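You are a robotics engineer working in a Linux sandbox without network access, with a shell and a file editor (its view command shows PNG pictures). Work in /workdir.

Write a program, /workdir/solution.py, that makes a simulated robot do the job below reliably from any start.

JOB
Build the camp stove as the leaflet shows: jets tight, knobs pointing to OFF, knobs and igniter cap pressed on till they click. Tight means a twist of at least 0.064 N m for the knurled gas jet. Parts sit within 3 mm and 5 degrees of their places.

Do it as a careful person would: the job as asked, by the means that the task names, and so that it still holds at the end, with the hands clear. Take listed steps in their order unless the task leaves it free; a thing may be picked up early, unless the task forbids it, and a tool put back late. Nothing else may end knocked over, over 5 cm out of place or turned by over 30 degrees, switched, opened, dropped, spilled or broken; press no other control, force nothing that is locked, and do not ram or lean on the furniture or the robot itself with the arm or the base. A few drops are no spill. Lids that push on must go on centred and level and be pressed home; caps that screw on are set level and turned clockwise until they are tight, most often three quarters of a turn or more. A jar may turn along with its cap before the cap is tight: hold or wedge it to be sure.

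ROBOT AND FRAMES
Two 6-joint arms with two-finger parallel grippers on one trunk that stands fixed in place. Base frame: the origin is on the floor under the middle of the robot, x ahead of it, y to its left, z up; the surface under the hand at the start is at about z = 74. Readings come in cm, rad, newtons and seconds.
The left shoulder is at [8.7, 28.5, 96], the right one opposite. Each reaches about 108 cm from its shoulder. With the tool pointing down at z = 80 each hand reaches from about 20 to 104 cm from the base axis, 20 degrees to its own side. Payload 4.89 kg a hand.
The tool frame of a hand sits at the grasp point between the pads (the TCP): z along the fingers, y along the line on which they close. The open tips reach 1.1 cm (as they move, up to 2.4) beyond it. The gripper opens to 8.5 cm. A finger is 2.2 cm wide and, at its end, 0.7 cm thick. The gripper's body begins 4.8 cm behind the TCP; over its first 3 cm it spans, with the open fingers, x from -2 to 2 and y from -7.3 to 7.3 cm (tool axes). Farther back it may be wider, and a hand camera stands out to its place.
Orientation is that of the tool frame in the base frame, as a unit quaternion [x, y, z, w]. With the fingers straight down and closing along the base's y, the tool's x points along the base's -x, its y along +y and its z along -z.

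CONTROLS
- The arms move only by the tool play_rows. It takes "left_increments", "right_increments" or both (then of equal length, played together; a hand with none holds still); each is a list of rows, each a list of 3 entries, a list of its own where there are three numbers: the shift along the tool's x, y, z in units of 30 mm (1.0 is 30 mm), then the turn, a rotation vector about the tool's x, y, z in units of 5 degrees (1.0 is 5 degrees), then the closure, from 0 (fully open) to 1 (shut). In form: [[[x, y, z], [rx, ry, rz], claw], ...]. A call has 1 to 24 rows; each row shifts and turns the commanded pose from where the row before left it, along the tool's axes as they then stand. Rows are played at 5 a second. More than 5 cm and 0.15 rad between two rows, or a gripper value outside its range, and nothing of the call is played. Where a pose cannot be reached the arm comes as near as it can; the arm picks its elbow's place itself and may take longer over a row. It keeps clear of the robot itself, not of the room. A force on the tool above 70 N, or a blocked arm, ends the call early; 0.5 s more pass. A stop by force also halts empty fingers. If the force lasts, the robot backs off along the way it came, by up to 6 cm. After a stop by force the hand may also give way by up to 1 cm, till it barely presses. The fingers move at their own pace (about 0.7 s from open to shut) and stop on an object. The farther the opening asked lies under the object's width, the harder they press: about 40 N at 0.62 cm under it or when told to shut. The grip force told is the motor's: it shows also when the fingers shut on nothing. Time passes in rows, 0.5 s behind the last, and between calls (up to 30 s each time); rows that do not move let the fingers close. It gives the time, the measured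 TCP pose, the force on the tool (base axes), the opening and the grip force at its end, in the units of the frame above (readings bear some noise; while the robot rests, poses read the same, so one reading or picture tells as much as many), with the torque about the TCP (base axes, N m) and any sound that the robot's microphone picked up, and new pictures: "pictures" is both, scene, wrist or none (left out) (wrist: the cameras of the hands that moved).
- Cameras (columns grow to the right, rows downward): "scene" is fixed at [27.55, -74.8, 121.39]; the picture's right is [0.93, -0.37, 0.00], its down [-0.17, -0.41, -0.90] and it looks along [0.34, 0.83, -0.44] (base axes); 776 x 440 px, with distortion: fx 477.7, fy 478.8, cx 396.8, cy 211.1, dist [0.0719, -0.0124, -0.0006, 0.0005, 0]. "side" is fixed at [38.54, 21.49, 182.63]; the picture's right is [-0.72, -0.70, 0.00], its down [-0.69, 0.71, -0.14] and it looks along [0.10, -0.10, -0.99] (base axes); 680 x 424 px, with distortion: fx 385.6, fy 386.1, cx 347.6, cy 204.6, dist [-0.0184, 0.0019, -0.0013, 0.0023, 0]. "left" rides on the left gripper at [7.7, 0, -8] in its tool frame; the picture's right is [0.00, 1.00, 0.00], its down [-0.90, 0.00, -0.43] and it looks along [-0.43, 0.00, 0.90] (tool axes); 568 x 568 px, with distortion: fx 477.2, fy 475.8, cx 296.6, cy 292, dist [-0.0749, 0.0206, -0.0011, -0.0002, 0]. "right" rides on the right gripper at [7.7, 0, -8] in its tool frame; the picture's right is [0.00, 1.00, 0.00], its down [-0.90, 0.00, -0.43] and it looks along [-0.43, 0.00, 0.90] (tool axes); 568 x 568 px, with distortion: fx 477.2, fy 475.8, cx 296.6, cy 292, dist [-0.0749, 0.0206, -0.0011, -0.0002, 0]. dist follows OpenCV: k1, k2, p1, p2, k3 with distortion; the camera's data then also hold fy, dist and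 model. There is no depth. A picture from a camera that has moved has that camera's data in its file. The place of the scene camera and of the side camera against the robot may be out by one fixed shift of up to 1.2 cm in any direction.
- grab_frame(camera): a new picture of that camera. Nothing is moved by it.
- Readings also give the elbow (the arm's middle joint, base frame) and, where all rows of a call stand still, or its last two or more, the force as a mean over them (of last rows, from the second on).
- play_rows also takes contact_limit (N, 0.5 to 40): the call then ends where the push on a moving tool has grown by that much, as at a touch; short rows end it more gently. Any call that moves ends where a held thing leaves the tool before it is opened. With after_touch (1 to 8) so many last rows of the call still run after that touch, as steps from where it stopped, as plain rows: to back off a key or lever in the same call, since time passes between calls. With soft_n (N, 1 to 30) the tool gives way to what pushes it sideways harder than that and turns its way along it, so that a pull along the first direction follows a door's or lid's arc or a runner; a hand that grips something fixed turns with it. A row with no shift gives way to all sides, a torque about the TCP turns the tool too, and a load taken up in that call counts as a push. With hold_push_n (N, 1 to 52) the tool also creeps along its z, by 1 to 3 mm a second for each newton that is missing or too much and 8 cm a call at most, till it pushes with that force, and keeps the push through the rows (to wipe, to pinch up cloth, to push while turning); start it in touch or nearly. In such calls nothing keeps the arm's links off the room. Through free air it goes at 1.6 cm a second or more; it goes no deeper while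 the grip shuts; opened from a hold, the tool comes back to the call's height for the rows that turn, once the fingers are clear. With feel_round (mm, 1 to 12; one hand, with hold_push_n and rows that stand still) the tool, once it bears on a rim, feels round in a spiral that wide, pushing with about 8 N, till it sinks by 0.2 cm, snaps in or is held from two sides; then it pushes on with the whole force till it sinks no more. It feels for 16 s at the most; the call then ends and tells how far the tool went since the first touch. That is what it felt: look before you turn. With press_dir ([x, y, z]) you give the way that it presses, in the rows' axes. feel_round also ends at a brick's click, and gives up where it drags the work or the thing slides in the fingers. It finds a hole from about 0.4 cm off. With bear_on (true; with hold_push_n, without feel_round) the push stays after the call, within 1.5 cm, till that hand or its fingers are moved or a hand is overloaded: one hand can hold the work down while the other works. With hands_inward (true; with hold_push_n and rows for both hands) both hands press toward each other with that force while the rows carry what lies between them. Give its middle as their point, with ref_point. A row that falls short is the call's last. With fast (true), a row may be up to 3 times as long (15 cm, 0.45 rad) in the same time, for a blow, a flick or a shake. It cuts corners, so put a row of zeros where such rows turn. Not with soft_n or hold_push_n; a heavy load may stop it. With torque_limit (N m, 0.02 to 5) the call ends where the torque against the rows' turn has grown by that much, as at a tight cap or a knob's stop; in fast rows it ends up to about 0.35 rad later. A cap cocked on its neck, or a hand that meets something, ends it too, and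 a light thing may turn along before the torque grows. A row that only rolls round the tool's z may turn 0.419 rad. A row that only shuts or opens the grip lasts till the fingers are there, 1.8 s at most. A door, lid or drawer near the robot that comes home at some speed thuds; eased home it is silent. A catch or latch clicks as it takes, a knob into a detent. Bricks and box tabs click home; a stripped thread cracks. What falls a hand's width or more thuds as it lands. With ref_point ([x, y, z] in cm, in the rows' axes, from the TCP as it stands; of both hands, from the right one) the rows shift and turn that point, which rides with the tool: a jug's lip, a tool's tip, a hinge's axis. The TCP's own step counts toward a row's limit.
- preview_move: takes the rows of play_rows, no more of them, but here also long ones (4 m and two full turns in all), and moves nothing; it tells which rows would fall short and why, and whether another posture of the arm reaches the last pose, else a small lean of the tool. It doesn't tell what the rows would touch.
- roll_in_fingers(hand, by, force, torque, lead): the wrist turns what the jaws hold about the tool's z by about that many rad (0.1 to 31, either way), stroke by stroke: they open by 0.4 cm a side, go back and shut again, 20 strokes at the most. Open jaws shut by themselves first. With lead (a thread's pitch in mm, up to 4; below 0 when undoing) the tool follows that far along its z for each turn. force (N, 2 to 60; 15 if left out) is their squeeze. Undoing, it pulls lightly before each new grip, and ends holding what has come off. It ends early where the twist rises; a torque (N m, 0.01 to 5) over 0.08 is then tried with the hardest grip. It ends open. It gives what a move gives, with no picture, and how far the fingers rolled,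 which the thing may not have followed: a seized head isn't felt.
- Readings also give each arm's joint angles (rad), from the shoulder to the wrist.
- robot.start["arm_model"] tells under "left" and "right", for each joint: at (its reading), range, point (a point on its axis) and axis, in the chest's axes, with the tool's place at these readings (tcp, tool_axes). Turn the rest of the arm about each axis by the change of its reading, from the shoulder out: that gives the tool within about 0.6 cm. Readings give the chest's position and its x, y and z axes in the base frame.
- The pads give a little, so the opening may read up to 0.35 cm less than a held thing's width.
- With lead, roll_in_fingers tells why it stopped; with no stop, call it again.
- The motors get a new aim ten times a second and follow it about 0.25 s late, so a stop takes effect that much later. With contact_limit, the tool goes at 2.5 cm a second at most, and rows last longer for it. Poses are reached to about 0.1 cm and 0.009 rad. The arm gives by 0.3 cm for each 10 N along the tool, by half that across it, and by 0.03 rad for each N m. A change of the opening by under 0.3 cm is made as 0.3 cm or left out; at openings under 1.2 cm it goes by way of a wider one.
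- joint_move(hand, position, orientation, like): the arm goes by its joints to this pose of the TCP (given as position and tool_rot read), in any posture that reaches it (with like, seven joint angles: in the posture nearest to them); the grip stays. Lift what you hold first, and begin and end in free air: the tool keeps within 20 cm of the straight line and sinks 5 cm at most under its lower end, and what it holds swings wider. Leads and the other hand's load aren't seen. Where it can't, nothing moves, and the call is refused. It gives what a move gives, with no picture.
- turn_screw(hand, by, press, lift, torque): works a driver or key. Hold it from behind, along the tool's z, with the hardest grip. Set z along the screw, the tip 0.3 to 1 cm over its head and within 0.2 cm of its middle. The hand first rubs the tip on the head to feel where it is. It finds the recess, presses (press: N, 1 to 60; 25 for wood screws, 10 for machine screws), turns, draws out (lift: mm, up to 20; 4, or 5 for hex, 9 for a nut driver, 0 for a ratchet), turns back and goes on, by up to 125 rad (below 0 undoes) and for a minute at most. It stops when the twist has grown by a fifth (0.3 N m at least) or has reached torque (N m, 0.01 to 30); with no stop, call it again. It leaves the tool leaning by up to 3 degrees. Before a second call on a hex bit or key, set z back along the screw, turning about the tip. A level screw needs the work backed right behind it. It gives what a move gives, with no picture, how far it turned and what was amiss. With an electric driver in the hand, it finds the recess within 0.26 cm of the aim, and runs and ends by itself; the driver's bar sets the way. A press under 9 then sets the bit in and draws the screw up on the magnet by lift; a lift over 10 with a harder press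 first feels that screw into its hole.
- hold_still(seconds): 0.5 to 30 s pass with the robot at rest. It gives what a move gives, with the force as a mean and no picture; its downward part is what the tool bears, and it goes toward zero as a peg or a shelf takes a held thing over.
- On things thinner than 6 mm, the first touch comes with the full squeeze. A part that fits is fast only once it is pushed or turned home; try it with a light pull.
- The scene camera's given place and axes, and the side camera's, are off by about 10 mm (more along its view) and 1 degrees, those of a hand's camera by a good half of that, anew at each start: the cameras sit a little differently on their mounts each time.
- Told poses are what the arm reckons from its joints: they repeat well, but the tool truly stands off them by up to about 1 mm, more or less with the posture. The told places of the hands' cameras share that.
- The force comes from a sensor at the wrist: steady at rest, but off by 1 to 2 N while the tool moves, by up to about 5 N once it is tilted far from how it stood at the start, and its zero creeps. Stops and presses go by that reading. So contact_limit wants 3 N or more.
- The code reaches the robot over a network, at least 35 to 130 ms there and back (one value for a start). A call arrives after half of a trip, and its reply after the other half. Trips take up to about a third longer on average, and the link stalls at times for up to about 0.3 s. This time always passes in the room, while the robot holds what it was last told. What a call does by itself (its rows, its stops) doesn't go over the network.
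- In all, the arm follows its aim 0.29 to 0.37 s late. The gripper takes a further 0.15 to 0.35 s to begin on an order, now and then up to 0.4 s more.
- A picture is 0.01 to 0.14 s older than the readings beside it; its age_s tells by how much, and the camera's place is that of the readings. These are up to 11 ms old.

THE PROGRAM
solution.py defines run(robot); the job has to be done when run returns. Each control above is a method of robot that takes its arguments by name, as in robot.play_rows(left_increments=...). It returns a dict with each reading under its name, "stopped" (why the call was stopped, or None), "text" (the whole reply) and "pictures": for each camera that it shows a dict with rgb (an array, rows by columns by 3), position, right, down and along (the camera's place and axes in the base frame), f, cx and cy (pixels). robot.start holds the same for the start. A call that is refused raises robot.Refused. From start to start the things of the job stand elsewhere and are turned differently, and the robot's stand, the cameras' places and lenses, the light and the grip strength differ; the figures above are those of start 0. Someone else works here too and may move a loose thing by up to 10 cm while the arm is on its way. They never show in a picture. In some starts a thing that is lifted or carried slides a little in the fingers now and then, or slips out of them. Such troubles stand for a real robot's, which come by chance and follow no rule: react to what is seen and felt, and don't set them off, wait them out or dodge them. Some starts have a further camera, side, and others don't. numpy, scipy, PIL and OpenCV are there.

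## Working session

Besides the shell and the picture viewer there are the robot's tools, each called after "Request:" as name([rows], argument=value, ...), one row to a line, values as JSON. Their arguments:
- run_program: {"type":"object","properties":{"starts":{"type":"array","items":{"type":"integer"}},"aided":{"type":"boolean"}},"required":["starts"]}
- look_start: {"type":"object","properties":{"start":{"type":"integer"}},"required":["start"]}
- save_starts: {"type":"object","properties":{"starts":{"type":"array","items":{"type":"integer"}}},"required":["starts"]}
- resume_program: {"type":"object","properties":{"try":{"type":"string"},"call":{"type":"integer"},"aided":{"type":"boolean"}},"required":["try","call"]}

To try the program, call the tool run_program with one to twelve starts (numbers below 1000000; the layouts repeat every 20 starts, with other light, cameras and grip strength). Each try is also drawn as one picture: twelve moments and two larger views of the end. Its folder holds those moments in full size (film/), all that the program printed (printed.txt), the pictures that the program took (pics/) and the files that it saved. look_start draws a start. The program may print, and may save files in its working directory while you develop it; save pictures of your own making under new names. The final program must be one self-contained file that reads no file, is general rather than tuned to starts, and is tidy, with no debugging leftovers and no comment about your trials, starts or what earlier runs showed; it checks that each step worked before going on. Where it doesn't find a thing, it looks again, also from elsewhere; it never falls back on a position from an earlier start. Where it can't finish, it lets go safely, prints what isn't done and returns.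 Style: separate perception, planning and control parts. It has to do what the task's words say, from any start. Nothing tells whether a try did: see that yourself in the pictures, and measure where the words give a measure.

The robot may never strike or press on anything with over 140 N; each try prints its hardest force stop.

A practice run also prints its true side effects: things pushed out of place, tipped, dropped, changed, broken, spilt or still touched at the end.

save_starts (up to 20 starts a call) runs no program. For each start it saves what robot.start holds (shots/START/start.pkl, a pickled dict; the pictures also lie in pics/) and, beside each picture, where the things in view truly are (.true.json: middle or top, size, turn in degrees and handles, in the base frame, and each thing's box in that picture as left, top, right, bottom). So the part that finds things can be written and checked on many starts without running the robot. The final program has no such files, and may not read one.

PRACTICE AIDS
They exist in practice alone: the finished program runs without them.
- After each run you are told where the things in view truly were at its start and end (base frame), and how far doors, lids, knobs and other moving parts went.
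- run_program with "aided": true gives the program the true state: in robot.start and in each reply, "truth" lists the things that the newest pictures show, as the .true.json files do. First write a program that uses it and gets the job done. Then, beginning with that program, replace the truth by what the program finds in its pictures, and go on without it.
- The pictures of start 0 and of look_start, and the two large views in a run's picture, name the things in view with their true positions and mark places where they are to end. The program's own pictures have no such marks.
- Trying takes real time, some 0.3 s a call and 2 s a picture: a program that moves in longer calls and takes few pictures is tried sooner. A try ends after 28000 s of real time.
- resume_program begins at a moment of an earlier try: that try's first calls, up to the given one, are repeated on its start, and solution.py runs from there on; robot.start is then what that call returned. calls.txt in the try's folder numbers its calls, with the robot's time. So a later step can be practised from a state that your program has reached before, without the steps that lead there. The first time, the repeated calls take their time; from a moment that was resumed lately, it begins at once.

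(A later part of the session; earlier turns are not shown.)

View /tmp/g.png

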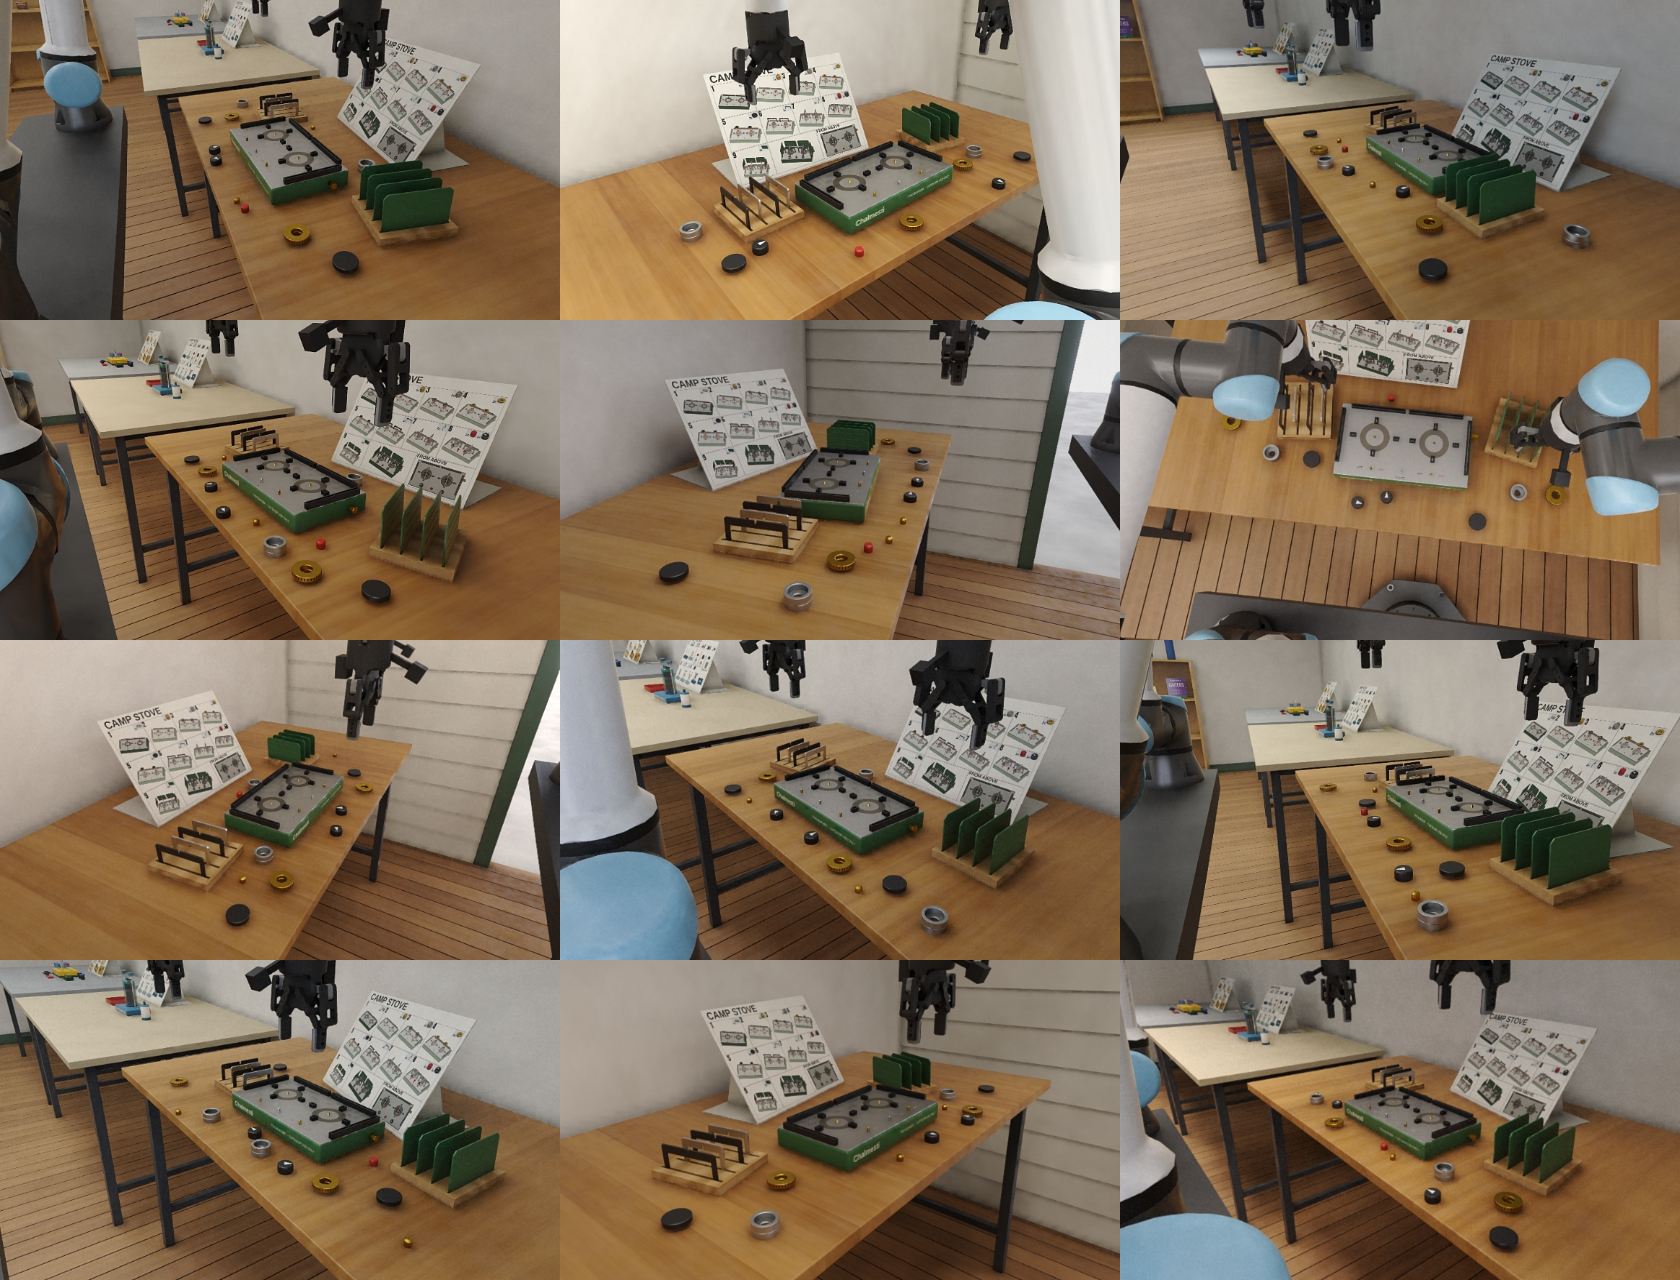

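```bash
cd /workdir; mkdir -p dev; cat > dev/base.py <<'E'
import numpy as np, cv2, pickle, time
from scipy.spatial.transform import Rotation as Rot
DOWN = np.diag([-1., 1., -1.])
def rz(a): return Rot.from_euler('z', a, degrees=True).as_matrix()
def ry(a): return Rot.from_euler('y', a, degrees=True).as_matrix()
def rx(a): return Rot.from_euler('x', a, degrees=True).as_matrix()
class Arm:
    def __init__(s, robot, side):
        s.r, s.side, s.claw = robot, side, 0.
        s.take(robot.start)
    def take(s, rep):
        s.rep = rep
        s.p = np.array(rep[s.side + '_position'], float)
        s.R = Rot.from_quat(rep[s.side + '_tool_rot']).as_matrix()
        s.f = np.array(rep[s.side + '_ft_force']); s.m = np.array(rep[s.side + '_moment'])
        s.w = rep[s.side + '_gripper_width']
        return rep
    def rows(s, p, R, claw, step=4., ang=.13):
        rv = Rot.from_matrix(s.R.T @ R).as_rotvec()
        d = np.array(p, float) - s.p
        n = max(1, int(np.ceil(max(np.linalg.norm(d) / step, np.linalg.norm(rv) / ang))))
        out = []
        for i in range(n):
            Ri = s.R @ Rot.from_rotvec(rv * i / n).as_matrix()
            out.append([list(Ri.T @ d / n / 3), list(np.degrees(rv / n) / 5), claw])
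        return out
    def play(s, rows, **k):
        return s.take(s.r.play_rows(**{s.side + '_increments': rows}, **k))
    def go(s, p, R=None, claw=None, step=4., **k):
        R = s.R if R is None else R
        if claw is not None: s.claw = claw
        rows = s.rows(p, R, s.claw, step)
        for i in range(0, len(rows), 24):
            rep = s.play(rows[i:i + 24], **k)
            if rep['stopped']: print('STOP', rep['stopped']); break
        return rep
    def snap(s, name):
        rep = s.r.grab_frame(camera=s.side)
        pic = rep['pictures'][s.side]
        pickle.dump(dict(pic=pic, p=s.p, R=s.R, truth=rep.get('truth')), open(name + '.pkl', 'wb'))
        return pic
    def view(s, target, dist, R):
        along = R @ np.array([-.43, 0, .9028])
        cam = np.array(target) - along * dist
        s.go(cam - R @ np.array([7.7, 0, -8]), R)
E
cat dev/base.py > solution.py; cat >> solution.py <<'E'
def run(robot):
    import os
    print(os.getcwd(), os.listdir('.'), os.path.exists('/workdir/dev'))
    L, R = Arm(robot, 'left'), Arm(robot, 'right')
    print(robot.start.get('truth'))
    t=time.time()
    R.go([55,-35,105])
    print(R.rep['text'], time.time()-t)
    L.go([55,20,110])
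    Rv = ry(-30) @ DOWN
    L.view([90,2,90], 42, Rv); print(L.rep['text']); L.snap('l0')
    for i,(y,z,x) in enumerate([(13,97,95),(-8,97,95),(-8,84,87),(13,84,87)]):
        L.view([x,y,z], 27, Rv); print(L.p); L.snap('l%d'%(i+1))
    L.go([55,10,110],DOWN)
    L.view([56,3,78], 36, ry(25)@DOWN); L.snap('s0')
    L.view([56,11,78], 20, ry(25)@DOWN); L.snap('s1')
    L.view([56,-5,78], 20, ry(25)@DOWN); L.snap('s2')
    L.view([56,11,78], 20, DOWN); L.snap('s3')
    L.view([50,3,78], 20, DOWN); L.snap('s4')
    print(time.time()-t)
E
python3 - <<'E'
import pickle,numpy as np,cv2
d=pickle.load(open('/workdir/shots/0/start.pkl','rb'))
def ray(p,u,v):
    K=np.array([[p['f'],0,p['cx']],[0,p['fy'],p['cy']],[0,0,1]])
    x,y=cv2.undistortPoints(np.array([[[u,v]]],float),K,np.array(p['dist']))[0,0]
    r=p['right']*x+p['down']*y+p['along'];return p['position'],r/np.linalg.norm(r)
def tri(*rs):
    A=sum(np.eye(3)-np.outer(r,r) for o,r in rs);b=sum((np.eye(3)-np.outer(r,r))@o for o,r in rs);return np.linalg.solve(A,b)
P=d['pictures']
for c,u,v in [('right',300,378),('left',175,375)]:
    o,r=ray(P[c],u,v);print(o+r*(74-o[2])/r[2])
print(tri(ray(P['scene'],533,52),ray(P['side'],135,72)))
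E
```

```text
[ 82.72246386 -16.01822733  74.        ]
[86.42955768 26.14061915 74.        ]
[101.50646727  24.46516806 103.62330114]
```

Request:
run_program(starts=[0], aided=true)

```text
start 0: the program ran to its end; ended at 23 s after 23 calls; force stops 0; side effects: none; picture: runs/002_start0/film.png
truly, at the start (base frame, cm): stove case middle [56.3, 3.1, 77.1], turned -89.0 degrees; wind shield middle [71.6, -22.7, 79.2], turned -10.0 degrees; wind shield middle [71.0, -26.3, 79.2], turned -10.0 degrees; wind shield middle [70.3, -29.8, 79.2], turned -10.0 degrees; wind shield middle [69.7, -33.4, 79.2], turned -10.0 degrees; long pot bar middle [68.3, 41.1, 77.7], turned -5.0 degrees; short pot bar middle [68.0, 37.5, 77.7], turned -5.0 degrees; burner cup middle [58.2, 52.2, 75.2], turned 85.0 degrees; flame ring middle [51.2, 41.4, 74.7], turned -26.0 degrees; burner cover middle [41.6, 41.8, 74.7], turned 158.0 degrees; long pot bar middle [67.7, 33.9, 77.7], turned -5.0 degrees; short pot bar middle [67.4, 30.3, 77.7], turned -5.0 degrees; burner cup middle [75.0, -8.8, 75.2], turned 162.0 degrees; flame ring middle [48.0, -25.5, 74.7], turned 8.0 degrees; burner cover middle [53.1, -35.6, 74.7], turned 3.0 degrees; knurled gas jet middle [73.9, 20.9, 74.7], turned -122.0 degrees
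truly, at the end (base frame, cm): stove case middle [56.3, 3.1, 77.1], turned -89.0 degrees; wind shield middle [71.6, -22.7, 79.2], turned -10.0 degrees; wind shield middle [71.0, -26.3, 79.2], turned -10.0 degrees; wind shield middle [70.3, -29.8, 79.2], turned -10.0 degrees; wind shield middle [69.7, -33.4, 79.2], turned -10.0 degrees; long pot bar middle [68.3, 41.1, 77.7], turned -5.0 degrees; short pot bar middle [68.0, 37.5, 77.7], turned -5.0 degrees; burner cup middle [58.2, 52.2, 75.2], turned 85.0 degrees; flame ring middle [51.2, 41.4, 74.7], turned -26.0 degrees; burner cover middle [41.6, 41.8, 74.7], turned 158.0 degrees; long pot bar middle [67.7, 33.9, 77.7], turned -5.0 degrees; short pot bar middle [67.4, 30.3, 77.7], turned -5.0 degrees; burner cup middle [75.0, -8.8, 75.2], turned 162.0 degrees; flame ring middle [48.0, -25.5, 74.7], turned 8.0 degrees; burner cover middle [53.1, -35.6, 74.7], turned 3.0 degrees; knurled gas jet middle [73.9, 20.9, 74.7], turned -122.0 degrees
 75.5]}, {'name': 'long pot bar', 'centre': [67.7, 33.9, 77.7], 'size': [12.6, 0.4, 6.4], 'yaw': -5.0, 'tilt': 0, 'foot_top_z': [74.5, 80.9]}, {'name': 'short pot bar', 'centre': [67.4, 30.3, 77.7], 'size': [10.0, 0.4, 6.4], 'yaw': -5.0, 'tilt': 0, 'foot_top_z': [74.5, 80.9]}, {'name': 'burner cup', 'centre': [75.0, -8.8, 75.2], 'size': [4.4, 4.4, 2.4], 'yaw': 162.0, 'tilt': 0, 'foot_top_z': [74.0, 76.4]}, {'name': 'flame ring', 'centre': [48.0, -25.5, 74.7], 'size': [5.2, 5.2, 1.5], 'yaw': 8.0, 'tilt': 0, 'foot_top_z': [74.0, 75.5]}, {'name': 'burner cover', 'centre': [53.1, -35.6, 74.7], 'size': [4.6, 4.6, 1.5], 'yaw': 3.0, 'tilt': 0, 'foot_top_z': [74.0, 75.5]}, {'name': 'knurled gas jet', 'centre': [73.9, 20.9, 74.7], 'size': [1.4, 1.4, 1.4], 'yaw': -122.0, 'tilt': 0, 'foot_top_z':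 [74.0, 75.4]}]
clock: 2.0
left_position: [63.31, 39.58, 109.13]
left_tool_rot: [0.0, 1.0, 0.0, 0.0]
left_ft_force: [-0.2, -0.2, 0.2]
left_moment: [0.02, -0.03, 0.0]
left_gripper_width: 8.51
left_gripper_force: 0.0
left_joint angles: [-0.194, 0.162, 0.0, 1.527, 1.688, 1.571, -0.194]
left_elbow: [12.91, 42.61, 137.89]
right_position: [55.02, -34.99, 104.94]
right_tool_rot: [0.0, 1.0, 0.001, 0.0]
right_ft_force: [1.0, 0.4, 0.5]
right_moment: [-0.04, 0.13, -0.01]
right_gripper_width: 8.51
right_gripper_force: 0.0
right_joint angles: [-0.133, -0.009, 0.0, 1.82, 1.812, 1.569, -0.133]
right_elbow: [5.71, -41.3, 138.5]
right joints allow a turn about the tool's z of: [3.142, -2.793]
chest position: [-0.02, 0.0, 96.0]
chest axes: [[1.0, -0.0001, 0.0], [0.0001, 1.0, 0.0], [0.0, 0.0, 1.0]] 1.447922945022583
clock: 5.7
left_position: [66.07, 2.04, 110.81]
left_tool_rot: [-0.002, 0.967, 0.0, 0.255]
left_ft_force: [-0.2, 2.5, 0.1]
left_moment: [-0.34, 0.0, -0.16]
left_gripper_width: 8.51
left_gripper_force: 0.0
left_joint angles: [0.478, 0.335, 0.0, 1.461, 2.264, 1.799, 0.428]
left_elbow: [18.12, 34.9, 136.08]
right_position: [55.02, -34.96, 104.96]
right_tool_rot: [0.0, 1.0, 0.0, 0.0]
right_ft_force: [-0.3, 0.7, -0.5]
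right_moment: [-0.11, -0.06, 0.0]
right_gripper_width: 8.51
right_gripper_force: 0.0
right_joint angles: [-0.131, -0.009, 0.0, 1.82, 1.81, 1.571, -0.131]
right_elbow: [5.71, -41.3, 138.5]
left joints allow a turn about the tool's z of: [3.491, -2.618]
chest position: [-0.02, 0.01, 96.0]
chest axes: [[1.0, -0.0001, 0.0001], [0.0001, 1.0, -0.0001], [-0.0001, 0.0001, 1.0]]
[ 83.54  12.88 109.38]
[ 83.43  -7.96 109.25]
[75.4  -7.98 96.24]
[75.39 13.04 96.26]
25.021556854248047
```

```bash
cd /workdir; ls -la runs/002_start0 runs/002_start0/*/ | head -80; head -c 400 runs/002_start0/printed.txt; cat runs/002_start0/calls.txt
```

```text
runs/002_start0:
total 10476
drwxr-xr-x 4 agent agent   4096 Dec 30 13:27 .
drwxr-xr-x 3 agent agent   4096 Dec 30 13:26 ..
-rw-r--r-- 1 agent agent    453 Jan  1  1970 calls.txt
drwxr-xr-x 2 agent agent   4096 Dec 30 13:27 film
-rw-r--r-- 1 agent agent 990242 Jan  1  1970 film.png
-rw-r--r-- 1 agent agent 970732 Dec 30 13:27 l0.pkl
-rw-r--r-- 1 agent agent 970732 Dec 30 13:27 l1.pkl
-rw-r--r-- 1 agent agent 970732 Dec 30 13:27 l2.pkl
-rw-r--r-- 1 agent agent 970732 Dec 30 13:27 l3.pkl
-rw-r--r-- 1 agent agent 970732 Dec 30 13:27 l4.pkl
drwxr-xr-x 2 agent agent   4096 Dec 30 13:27 pics
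-rw-r--r-- 1 agent agent   3909 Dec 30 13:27 printed.txt
-rw-r--r-- 1 agent agent 970732 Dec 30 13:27 s0.pkl
-rw-r--r-- 1 agent agent 970732 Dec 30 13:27 s1.pkl
-rw-r--r-- 1 agent agent 970732 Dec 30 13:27 s2.pkl
-rw-r--r-- 1 agent agent 970732 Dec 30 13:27 s3.pkl
-rw-r--r-- 1 agent agent 970732 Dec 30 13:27 s4.pkl
-rw-r--r-- 1 agent agent   2883 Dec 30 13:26 solution.py

runs/002_start0/film/:
total 3048
drwxr-xr-x 2 agent agent   4096 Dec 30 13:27 .
drwxr-xr-x 4 agent agent   4096 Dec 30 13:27 ..
-rw-r--r-- 1 agent agent 264286 Jan  1  1970 00_0s.png
-rw-r--r-- 1 agent agent 264286 Jan  1  1970 01_0s.png
-rw-r--r-- 1 agent agent 253638 Jan  1  1970 02_6s.png
-rw-r--r-- 1 agent agent 253638 Jan  1  1970 03_6s.png
-rw-r--r-- 1 agent agent 254823 Jan  1  1970 04_11s.png
-rw-r--r-- 1 agent agent 254823 Jan  1  1970 05_11s.png
-rw-r--r-- 1 agent agent 255717 Jan  1  1970 06_17s.png
-rw-r--r-- 1 agent agent 255717 Jan  1  1970 07_17s.png
-rw-r--r-- 1 agent agent 252934 Jan  1  1970 08_22s.png
-rw-r--r-- 1 agent agent 252934 Jan  1  1970 09_22s.png
-rw-r--r-- 1 agent agent 264892 Jan  1  1970 10_23s.png
-rw-r--r-- 1 agent agent 264892 Jan  1  1970 11_23s.png

runs/002_start0/pics/:
total 5952
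drwxr-xr-x 2 agent agent   4096 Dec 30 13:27 .
drwxr-xr-x 4 agent agent   4096 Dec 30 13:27 ..
-rw-r--r-- 1 agent agent    274 Jan  1  1970 000_left.json
-rw-r--r-- 1 agent agent 407375 Jan  1  1970 000_left.png
-rw-r--r-- 1 agent agent    271 Jan  1  1970 000_right.json
-rw-r--r-- 1 agent agent 469904 Jan  1  1970 000_right.png
-rw-r--r-- 1 agent agent    274 Jan  1  1970 000_scene.json
-rw-r--r-- 1 agent agent 499767 Jan  1  1970 000_scene.png
-rw-r--r-- 1 agent agent    274 Jan  1  1970 000_side.json
-rw-r--r-- 1 agent agent 427978 Jan  1  1970 000_side.png
-rw-r--r-- 1 agent agent    273 Jan  1  1970 005_left.json
-rw-r--r-- 1 agent agent 447436 Jan  1  1970 005_left.png
-rw-r--r-- 1 agent agent    274 Jan  1  1970 007_left.json
-rw-r--r-- 1 agent agent 442159 Jan  1  1970 007_left.png
-rw-r--r-- 1 agent agent    273 Jan  1  1970 009_left.json
-rw-r--r-- 1 agent agent 432694 Jan  1  1970 009_left.png
-rw-r--r-- 1 agent agent    272 Jan  1  1970 012_left.json
-rw-r--r-- 1 agent agent 439855 Jan  1  1970 012_left.png
-rw-r--r-- 1 agent agent    274 Jan  1  1970 014_left.json
-rw-r--r-- 1 agent agent 451501 Jan  1  1970 014_left.png
-rw-r--r-- 1 agent agent    266 Jan  1  1970 018_left.json
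-rw-r--r-- 1 agent agent 409325 Jan  1  1970 018_left.png
-rw-r--r-- 1 agent agent    267 Jan  1  1970 020_left.json
-rw-r--r-- 1 agent agent 391287 Jan  1  1970 020_left.png
-rw-r--r-- 1 agent agent    264 Jan  1  1970 022_left.json
-rw-r--r-- 1 agent agent 390492 Jan  1  1970 022_left.png
-rw-r--r-- 1 agent agent    274 Jan  1  1970 025_left.json
-rw-r--r-- 1 agent agent 393859 Jan  1  1970 025_left.png
-rw-r--r-- 1 agent agent    272 Jan  1  1970 027_left.json
-rw-r--r-- 1 agent agent 394297 Jan  1  1970 027_left.png
/workdir/runs/002_start0 ['.link', 'solution.py', 'printed.txt', 'pics'] True
[{'name': 'stove case', 'centre': [56.3, 3.1, 77.1], 'size': [37.8, 20.0, 6.2], 'yaw': -89.0, 'tilt': 0, 'foot_top_z': [74.0, 80.2]}, {'name': 'wind shield', 'centre': [71.6, -22.7, 79.2], 'size': [14.0, 0.3, 9.5], 'yaw': -10.0, 'tilt': 3, 'foot_top_z': [74.5, 84.0]}, {'name': 'wind shield', 'centre': [71.0, -26.3, 79.2]1 2.0 s play_rows
2 3.9 s play_rows
3 5.7 s play_rows
4 5.8 s grab_frame
5 7.6 s play_rows
6 7.7 s grab_frame
7 9.6 s play_rows
8 9.6 s grab_frame
9 11.2 s play_rows
10 11.3 s grab_frame
11 13.1 s play_rows
12 13.2 s grab_frame
13 15.2 s play_rows
14 16.7 s play_rows
15 16.7 s grab_frame
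16 18.4 s play_rows
17 18.4 s grab_frame
18 19.9 s play_rows
19 19.9 s grab_frame
20 21.7 s play_rows
21 21.8 s grab_frame
22 23.1 s play_rows
23 23.1 s grab_frame
```

```bash
cd /workdir; cat > dev/show.py <<'E'
import sys,pickle,cv2,numpy as np
def load(f):
    if f.endswith('.pkl'): return pickle.load(open(f,'rb'))['pic']['rgb'][...,::-1].copy()
    return cv2.imread(f)
if __name__=='__main__':
    a=sys.argv[1:]; sc=float(a[0]); cols=int(a[1]); flip=a[2]=='f'
    ims=[]
    for f in a[3:]:
        crop=None
        if ':' in f: f,c=f.split(':'); crop=list(map(int,c.split(',')))
        im=load(f)
        if crop: im=im[crop[1]:crop[3],crop[0]:crop[2]]
        if flip: im=im[::-1,::-1]
        ims.append(cv2.resize(im,None,fx=sc,fy=sc,interpolation=cv2.INTER_CUBIC))
    h=max(i.shape[0] for i in ims); w=max(i.shape[1] for i in ims)
    ims=[cv2.copyMakeBorder(i,0,h-i.shape[0],0,w-i.shape[1],cv2.BORDER_CONSTANT) for i in ims]
    while len(ims)%cols: ims.append(ims[0]*0)
    cv2.imwrite('/tmp/g.png',np.vstack([np.hstack(ims[i:i+cols]) for i in range(0,len(ims),cols)]))
E
cd runs/002_start0; python3 ../../dev/show.py 1.7 2 f l1.pkl:0,0,568,450 l2.pkl:0,0,568,450 l4.pkl:0,0,568,450 l3.pkl:0,0,568,450
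```

```text
(no output)
```

View /tmp/g.png

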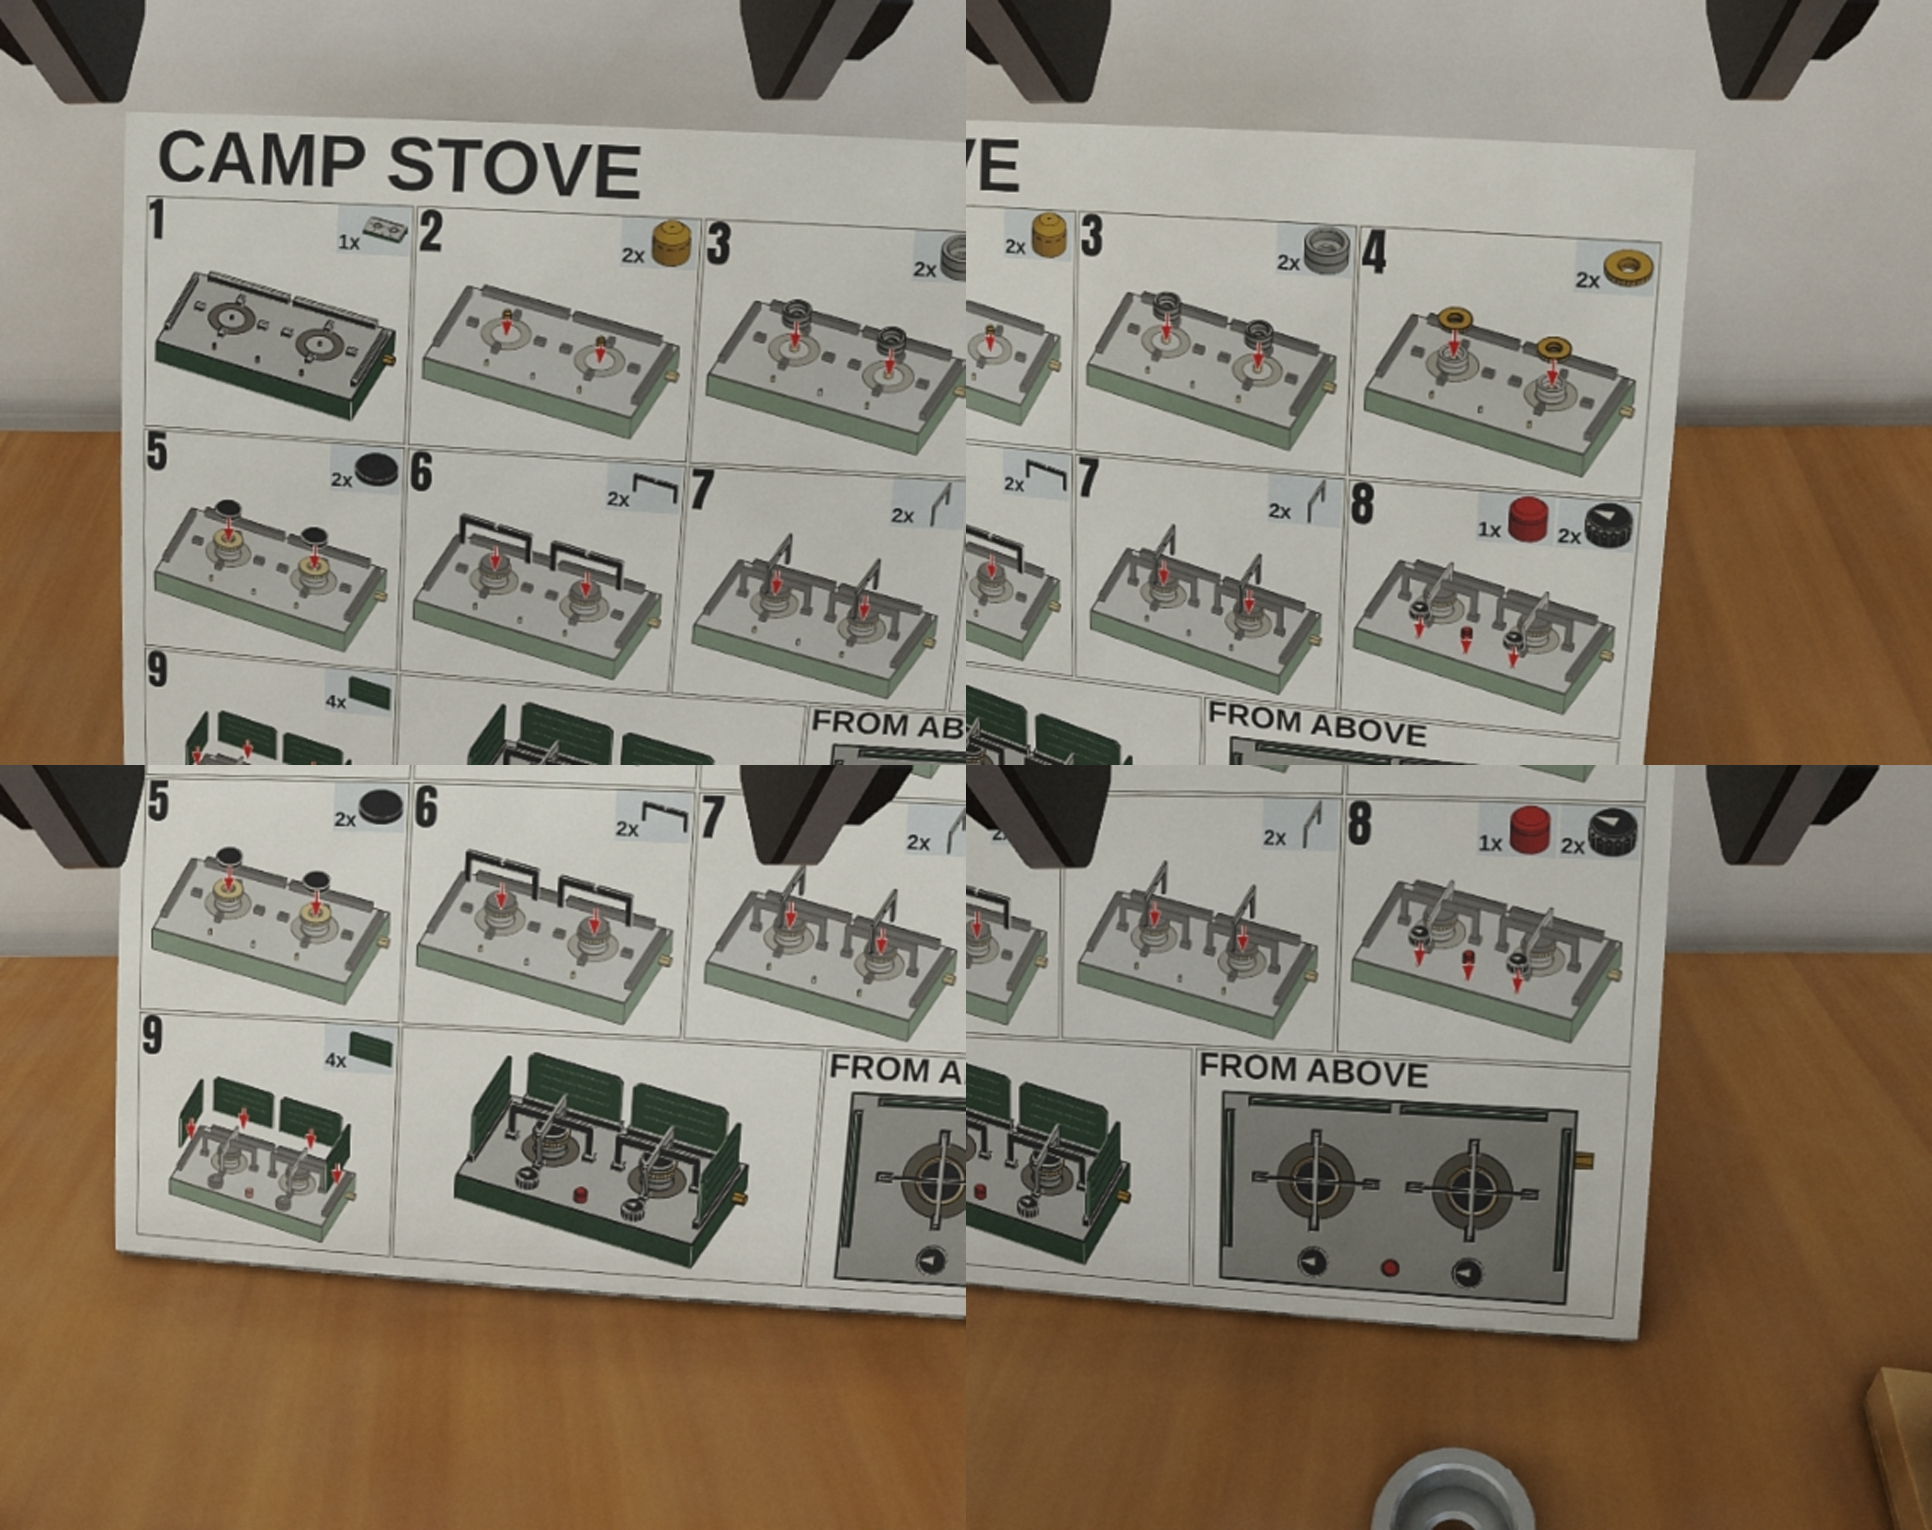

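```bash
cd /workdir
cd runs/002_start0; python3 ../../dev/show.py 1.6 2 f s0.pkl s1.pkl s2.pkl s4.pkl
```

```text
(no output)
```

View /tmp/g.png

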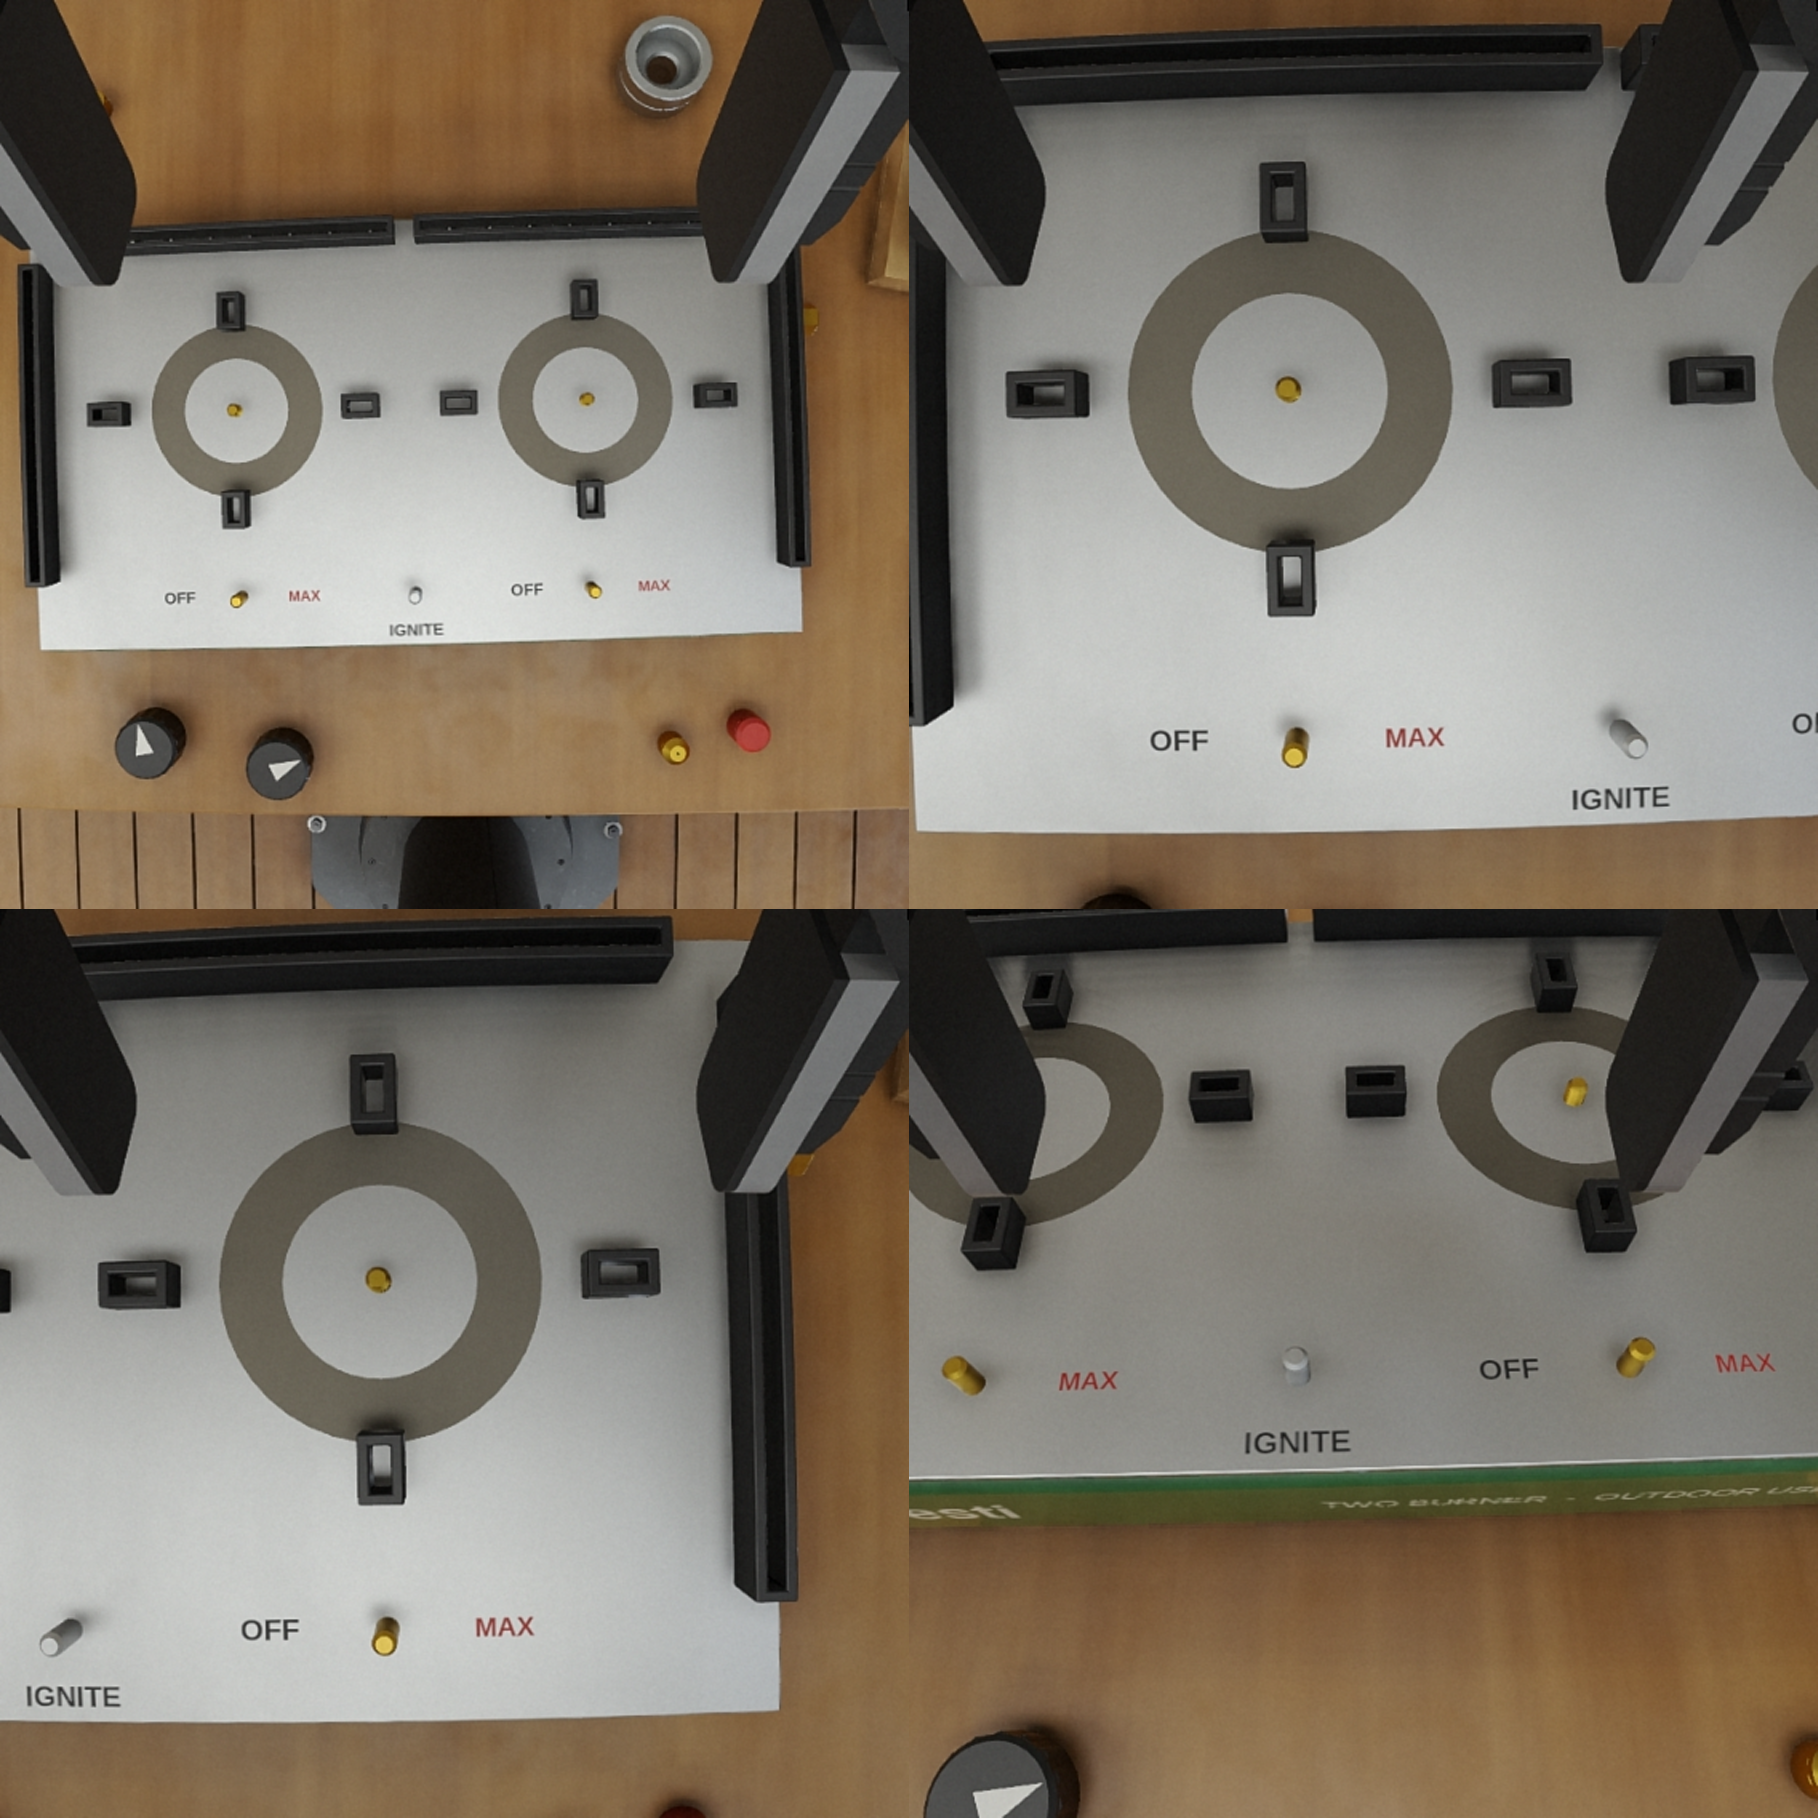

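```bash
cd /workdir; python3 dev/show.py 0.7 4 n $(for s in 12 13 14 15 16 17 18 19 1 2 4 9 6 10 11 8; do echo shots/$s/pics/000_side.png; done)
```

```text
(no output)
```

View /tmp/g.png

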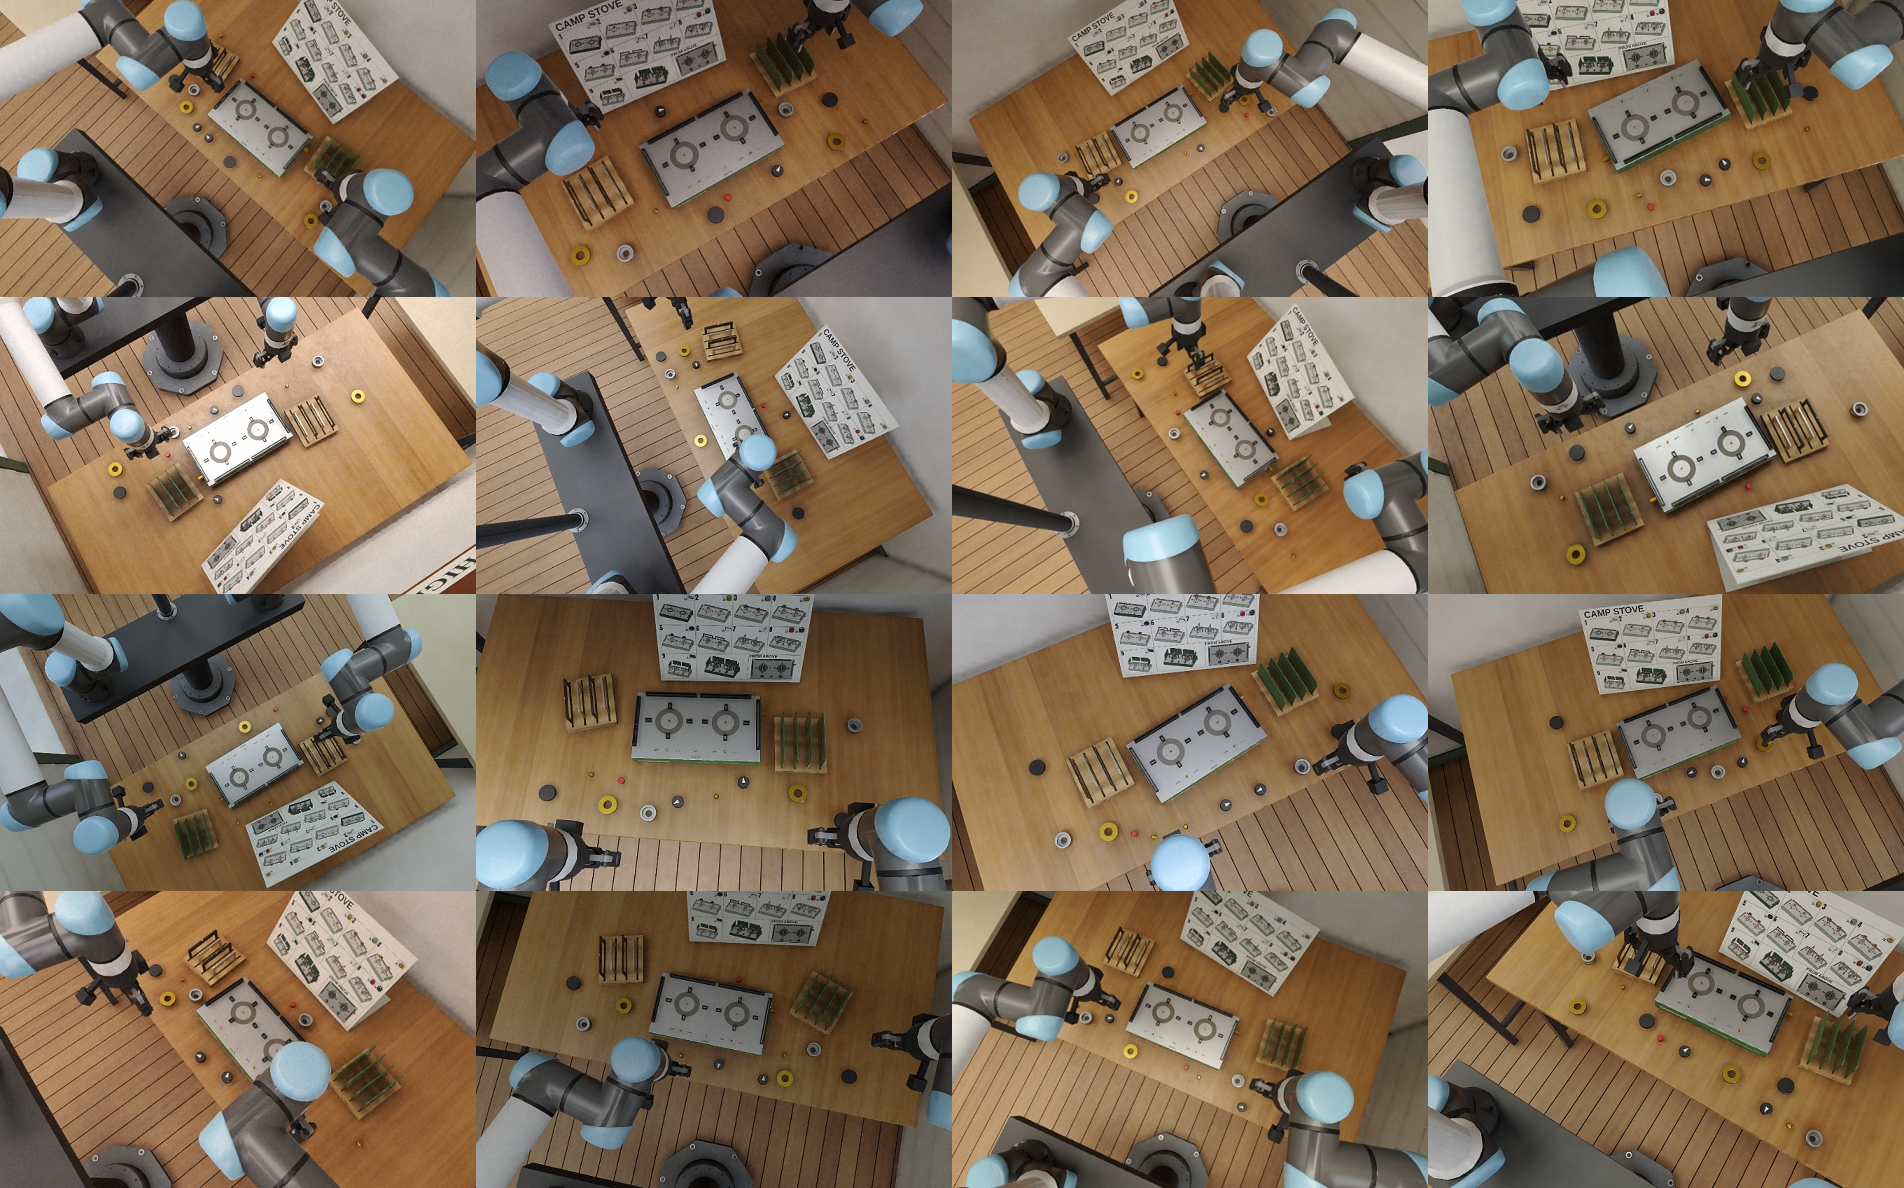

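```bash
cd /workdir
cat dev/base.py > solution.py; cat >> solution.py <<'E'
def run(robot):
    L, R = Arm(robot, 'left'), Arm(robot, 'right')
    L.go([45,55,105])
    R.go([55,-5,105])
    for k in range(4):
        R.play([[[0,0,0],[0,0,0],0]]); print('zero',R.p, R.rep['right_tool_rot'],R.f,R.m)
    for k in range(8):
        R.play([[[0,0.01,0],[0,0,0],0]]); print('0.3mm',R.p)
    for k in range(8):
        R.play([[[0,0,0],[0,0,0.04],0]]); print('0.2deg',R.rep['right_tool_rot'])
    for k in range(4):
        R.go([56,-5,104],DOWN); print('go',R.p,R.rep['right_tool_rot'])
    print(robot.hold_still(seconds=1)['text'])
    for A,sg in ((R,-1),(L,1)):
        k=0
        for yaw,tilt,d,tx,ty in [(0,25,36,56,4),(0,0,32,58,4),(0,-15,30,58,4),(45,10,32,57,4),(90,10,32,56,4),(90,25,22,56,12),(0,25,18,56,4),(-45,10,32,57,4),(-90,10,32,56,4),(-90,25,22,56,-4),(0,0,19,62,12),(0,0,19,62,-4),(0,0,18,52,4)]:
            A.view([tx,ty,78],d,rz(yaw)@ry(tilt)@DOWN); A.snap('c%s%d'%(A.side[0],k)); k+=1
            print(A.side,k,A.p,A.rep[A.side+'_joint angles'])
        A.go([55,5*sg,108],DOWN)
        if sg<0:
            A.view([70.5,-28,80],24,DOWN); A.snap('sh0')
            A.view([70.5,-28,80],24,ry(20)@DOWN); A.snap('sh1')
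            A.go([65,-40,105],rz(80)@DOWN)
            A.view([69.7,-33.4,79],24,rz(80)@ry(-25)@DOWN); A.snap('sh2')
            A.go([55,-35,105],DOWN)
            for n,t in (('ring',[48,-25.5,75]),('cover',[53.1,-35.6,75]),('cup',[75,-8.8,75]),('jet',[40.5,-12,75])):
                A.go([t[0]-3,t[1],100],DOWN)
                A.view(t,17,DOWN); A.snap(n+'0')
                A.view(t,20,ry(-25)@DOWN); A.snap(n+'1')
                A.go(A.p+[0,0,12],DOWN)
            A.go([45,-55,105],DOWN)
        else:
            A.view([68,35.7,78],22,DOWN); A.snap('bar0')
            A.view([68,35.7,78],22,ry(22)@DOWN); A.snap('bar1')
            A.go([65,50,105],rz(-95)@DOWN)
            A.view([68.3,41,78],22,rz(-95)@ry(-25)@DOWN); A.snap('bar2')
            A.go([65,35,105],DOWN)
            A.go([65,22,105],rz(85)@DOWN)
            A.view([67.4,30.3,78],22,rz(85)@ry(-20)@DOWN); A.snap('bar3')
            A.go([55,22,105],DOWN)
            A.view([40,14,75],17,DOWN); A.snap('knob0')
            A.view([40,14,75],20,ry(-25)@DOWN); A.snap('knob1')
E
```

```text
(no output)
```

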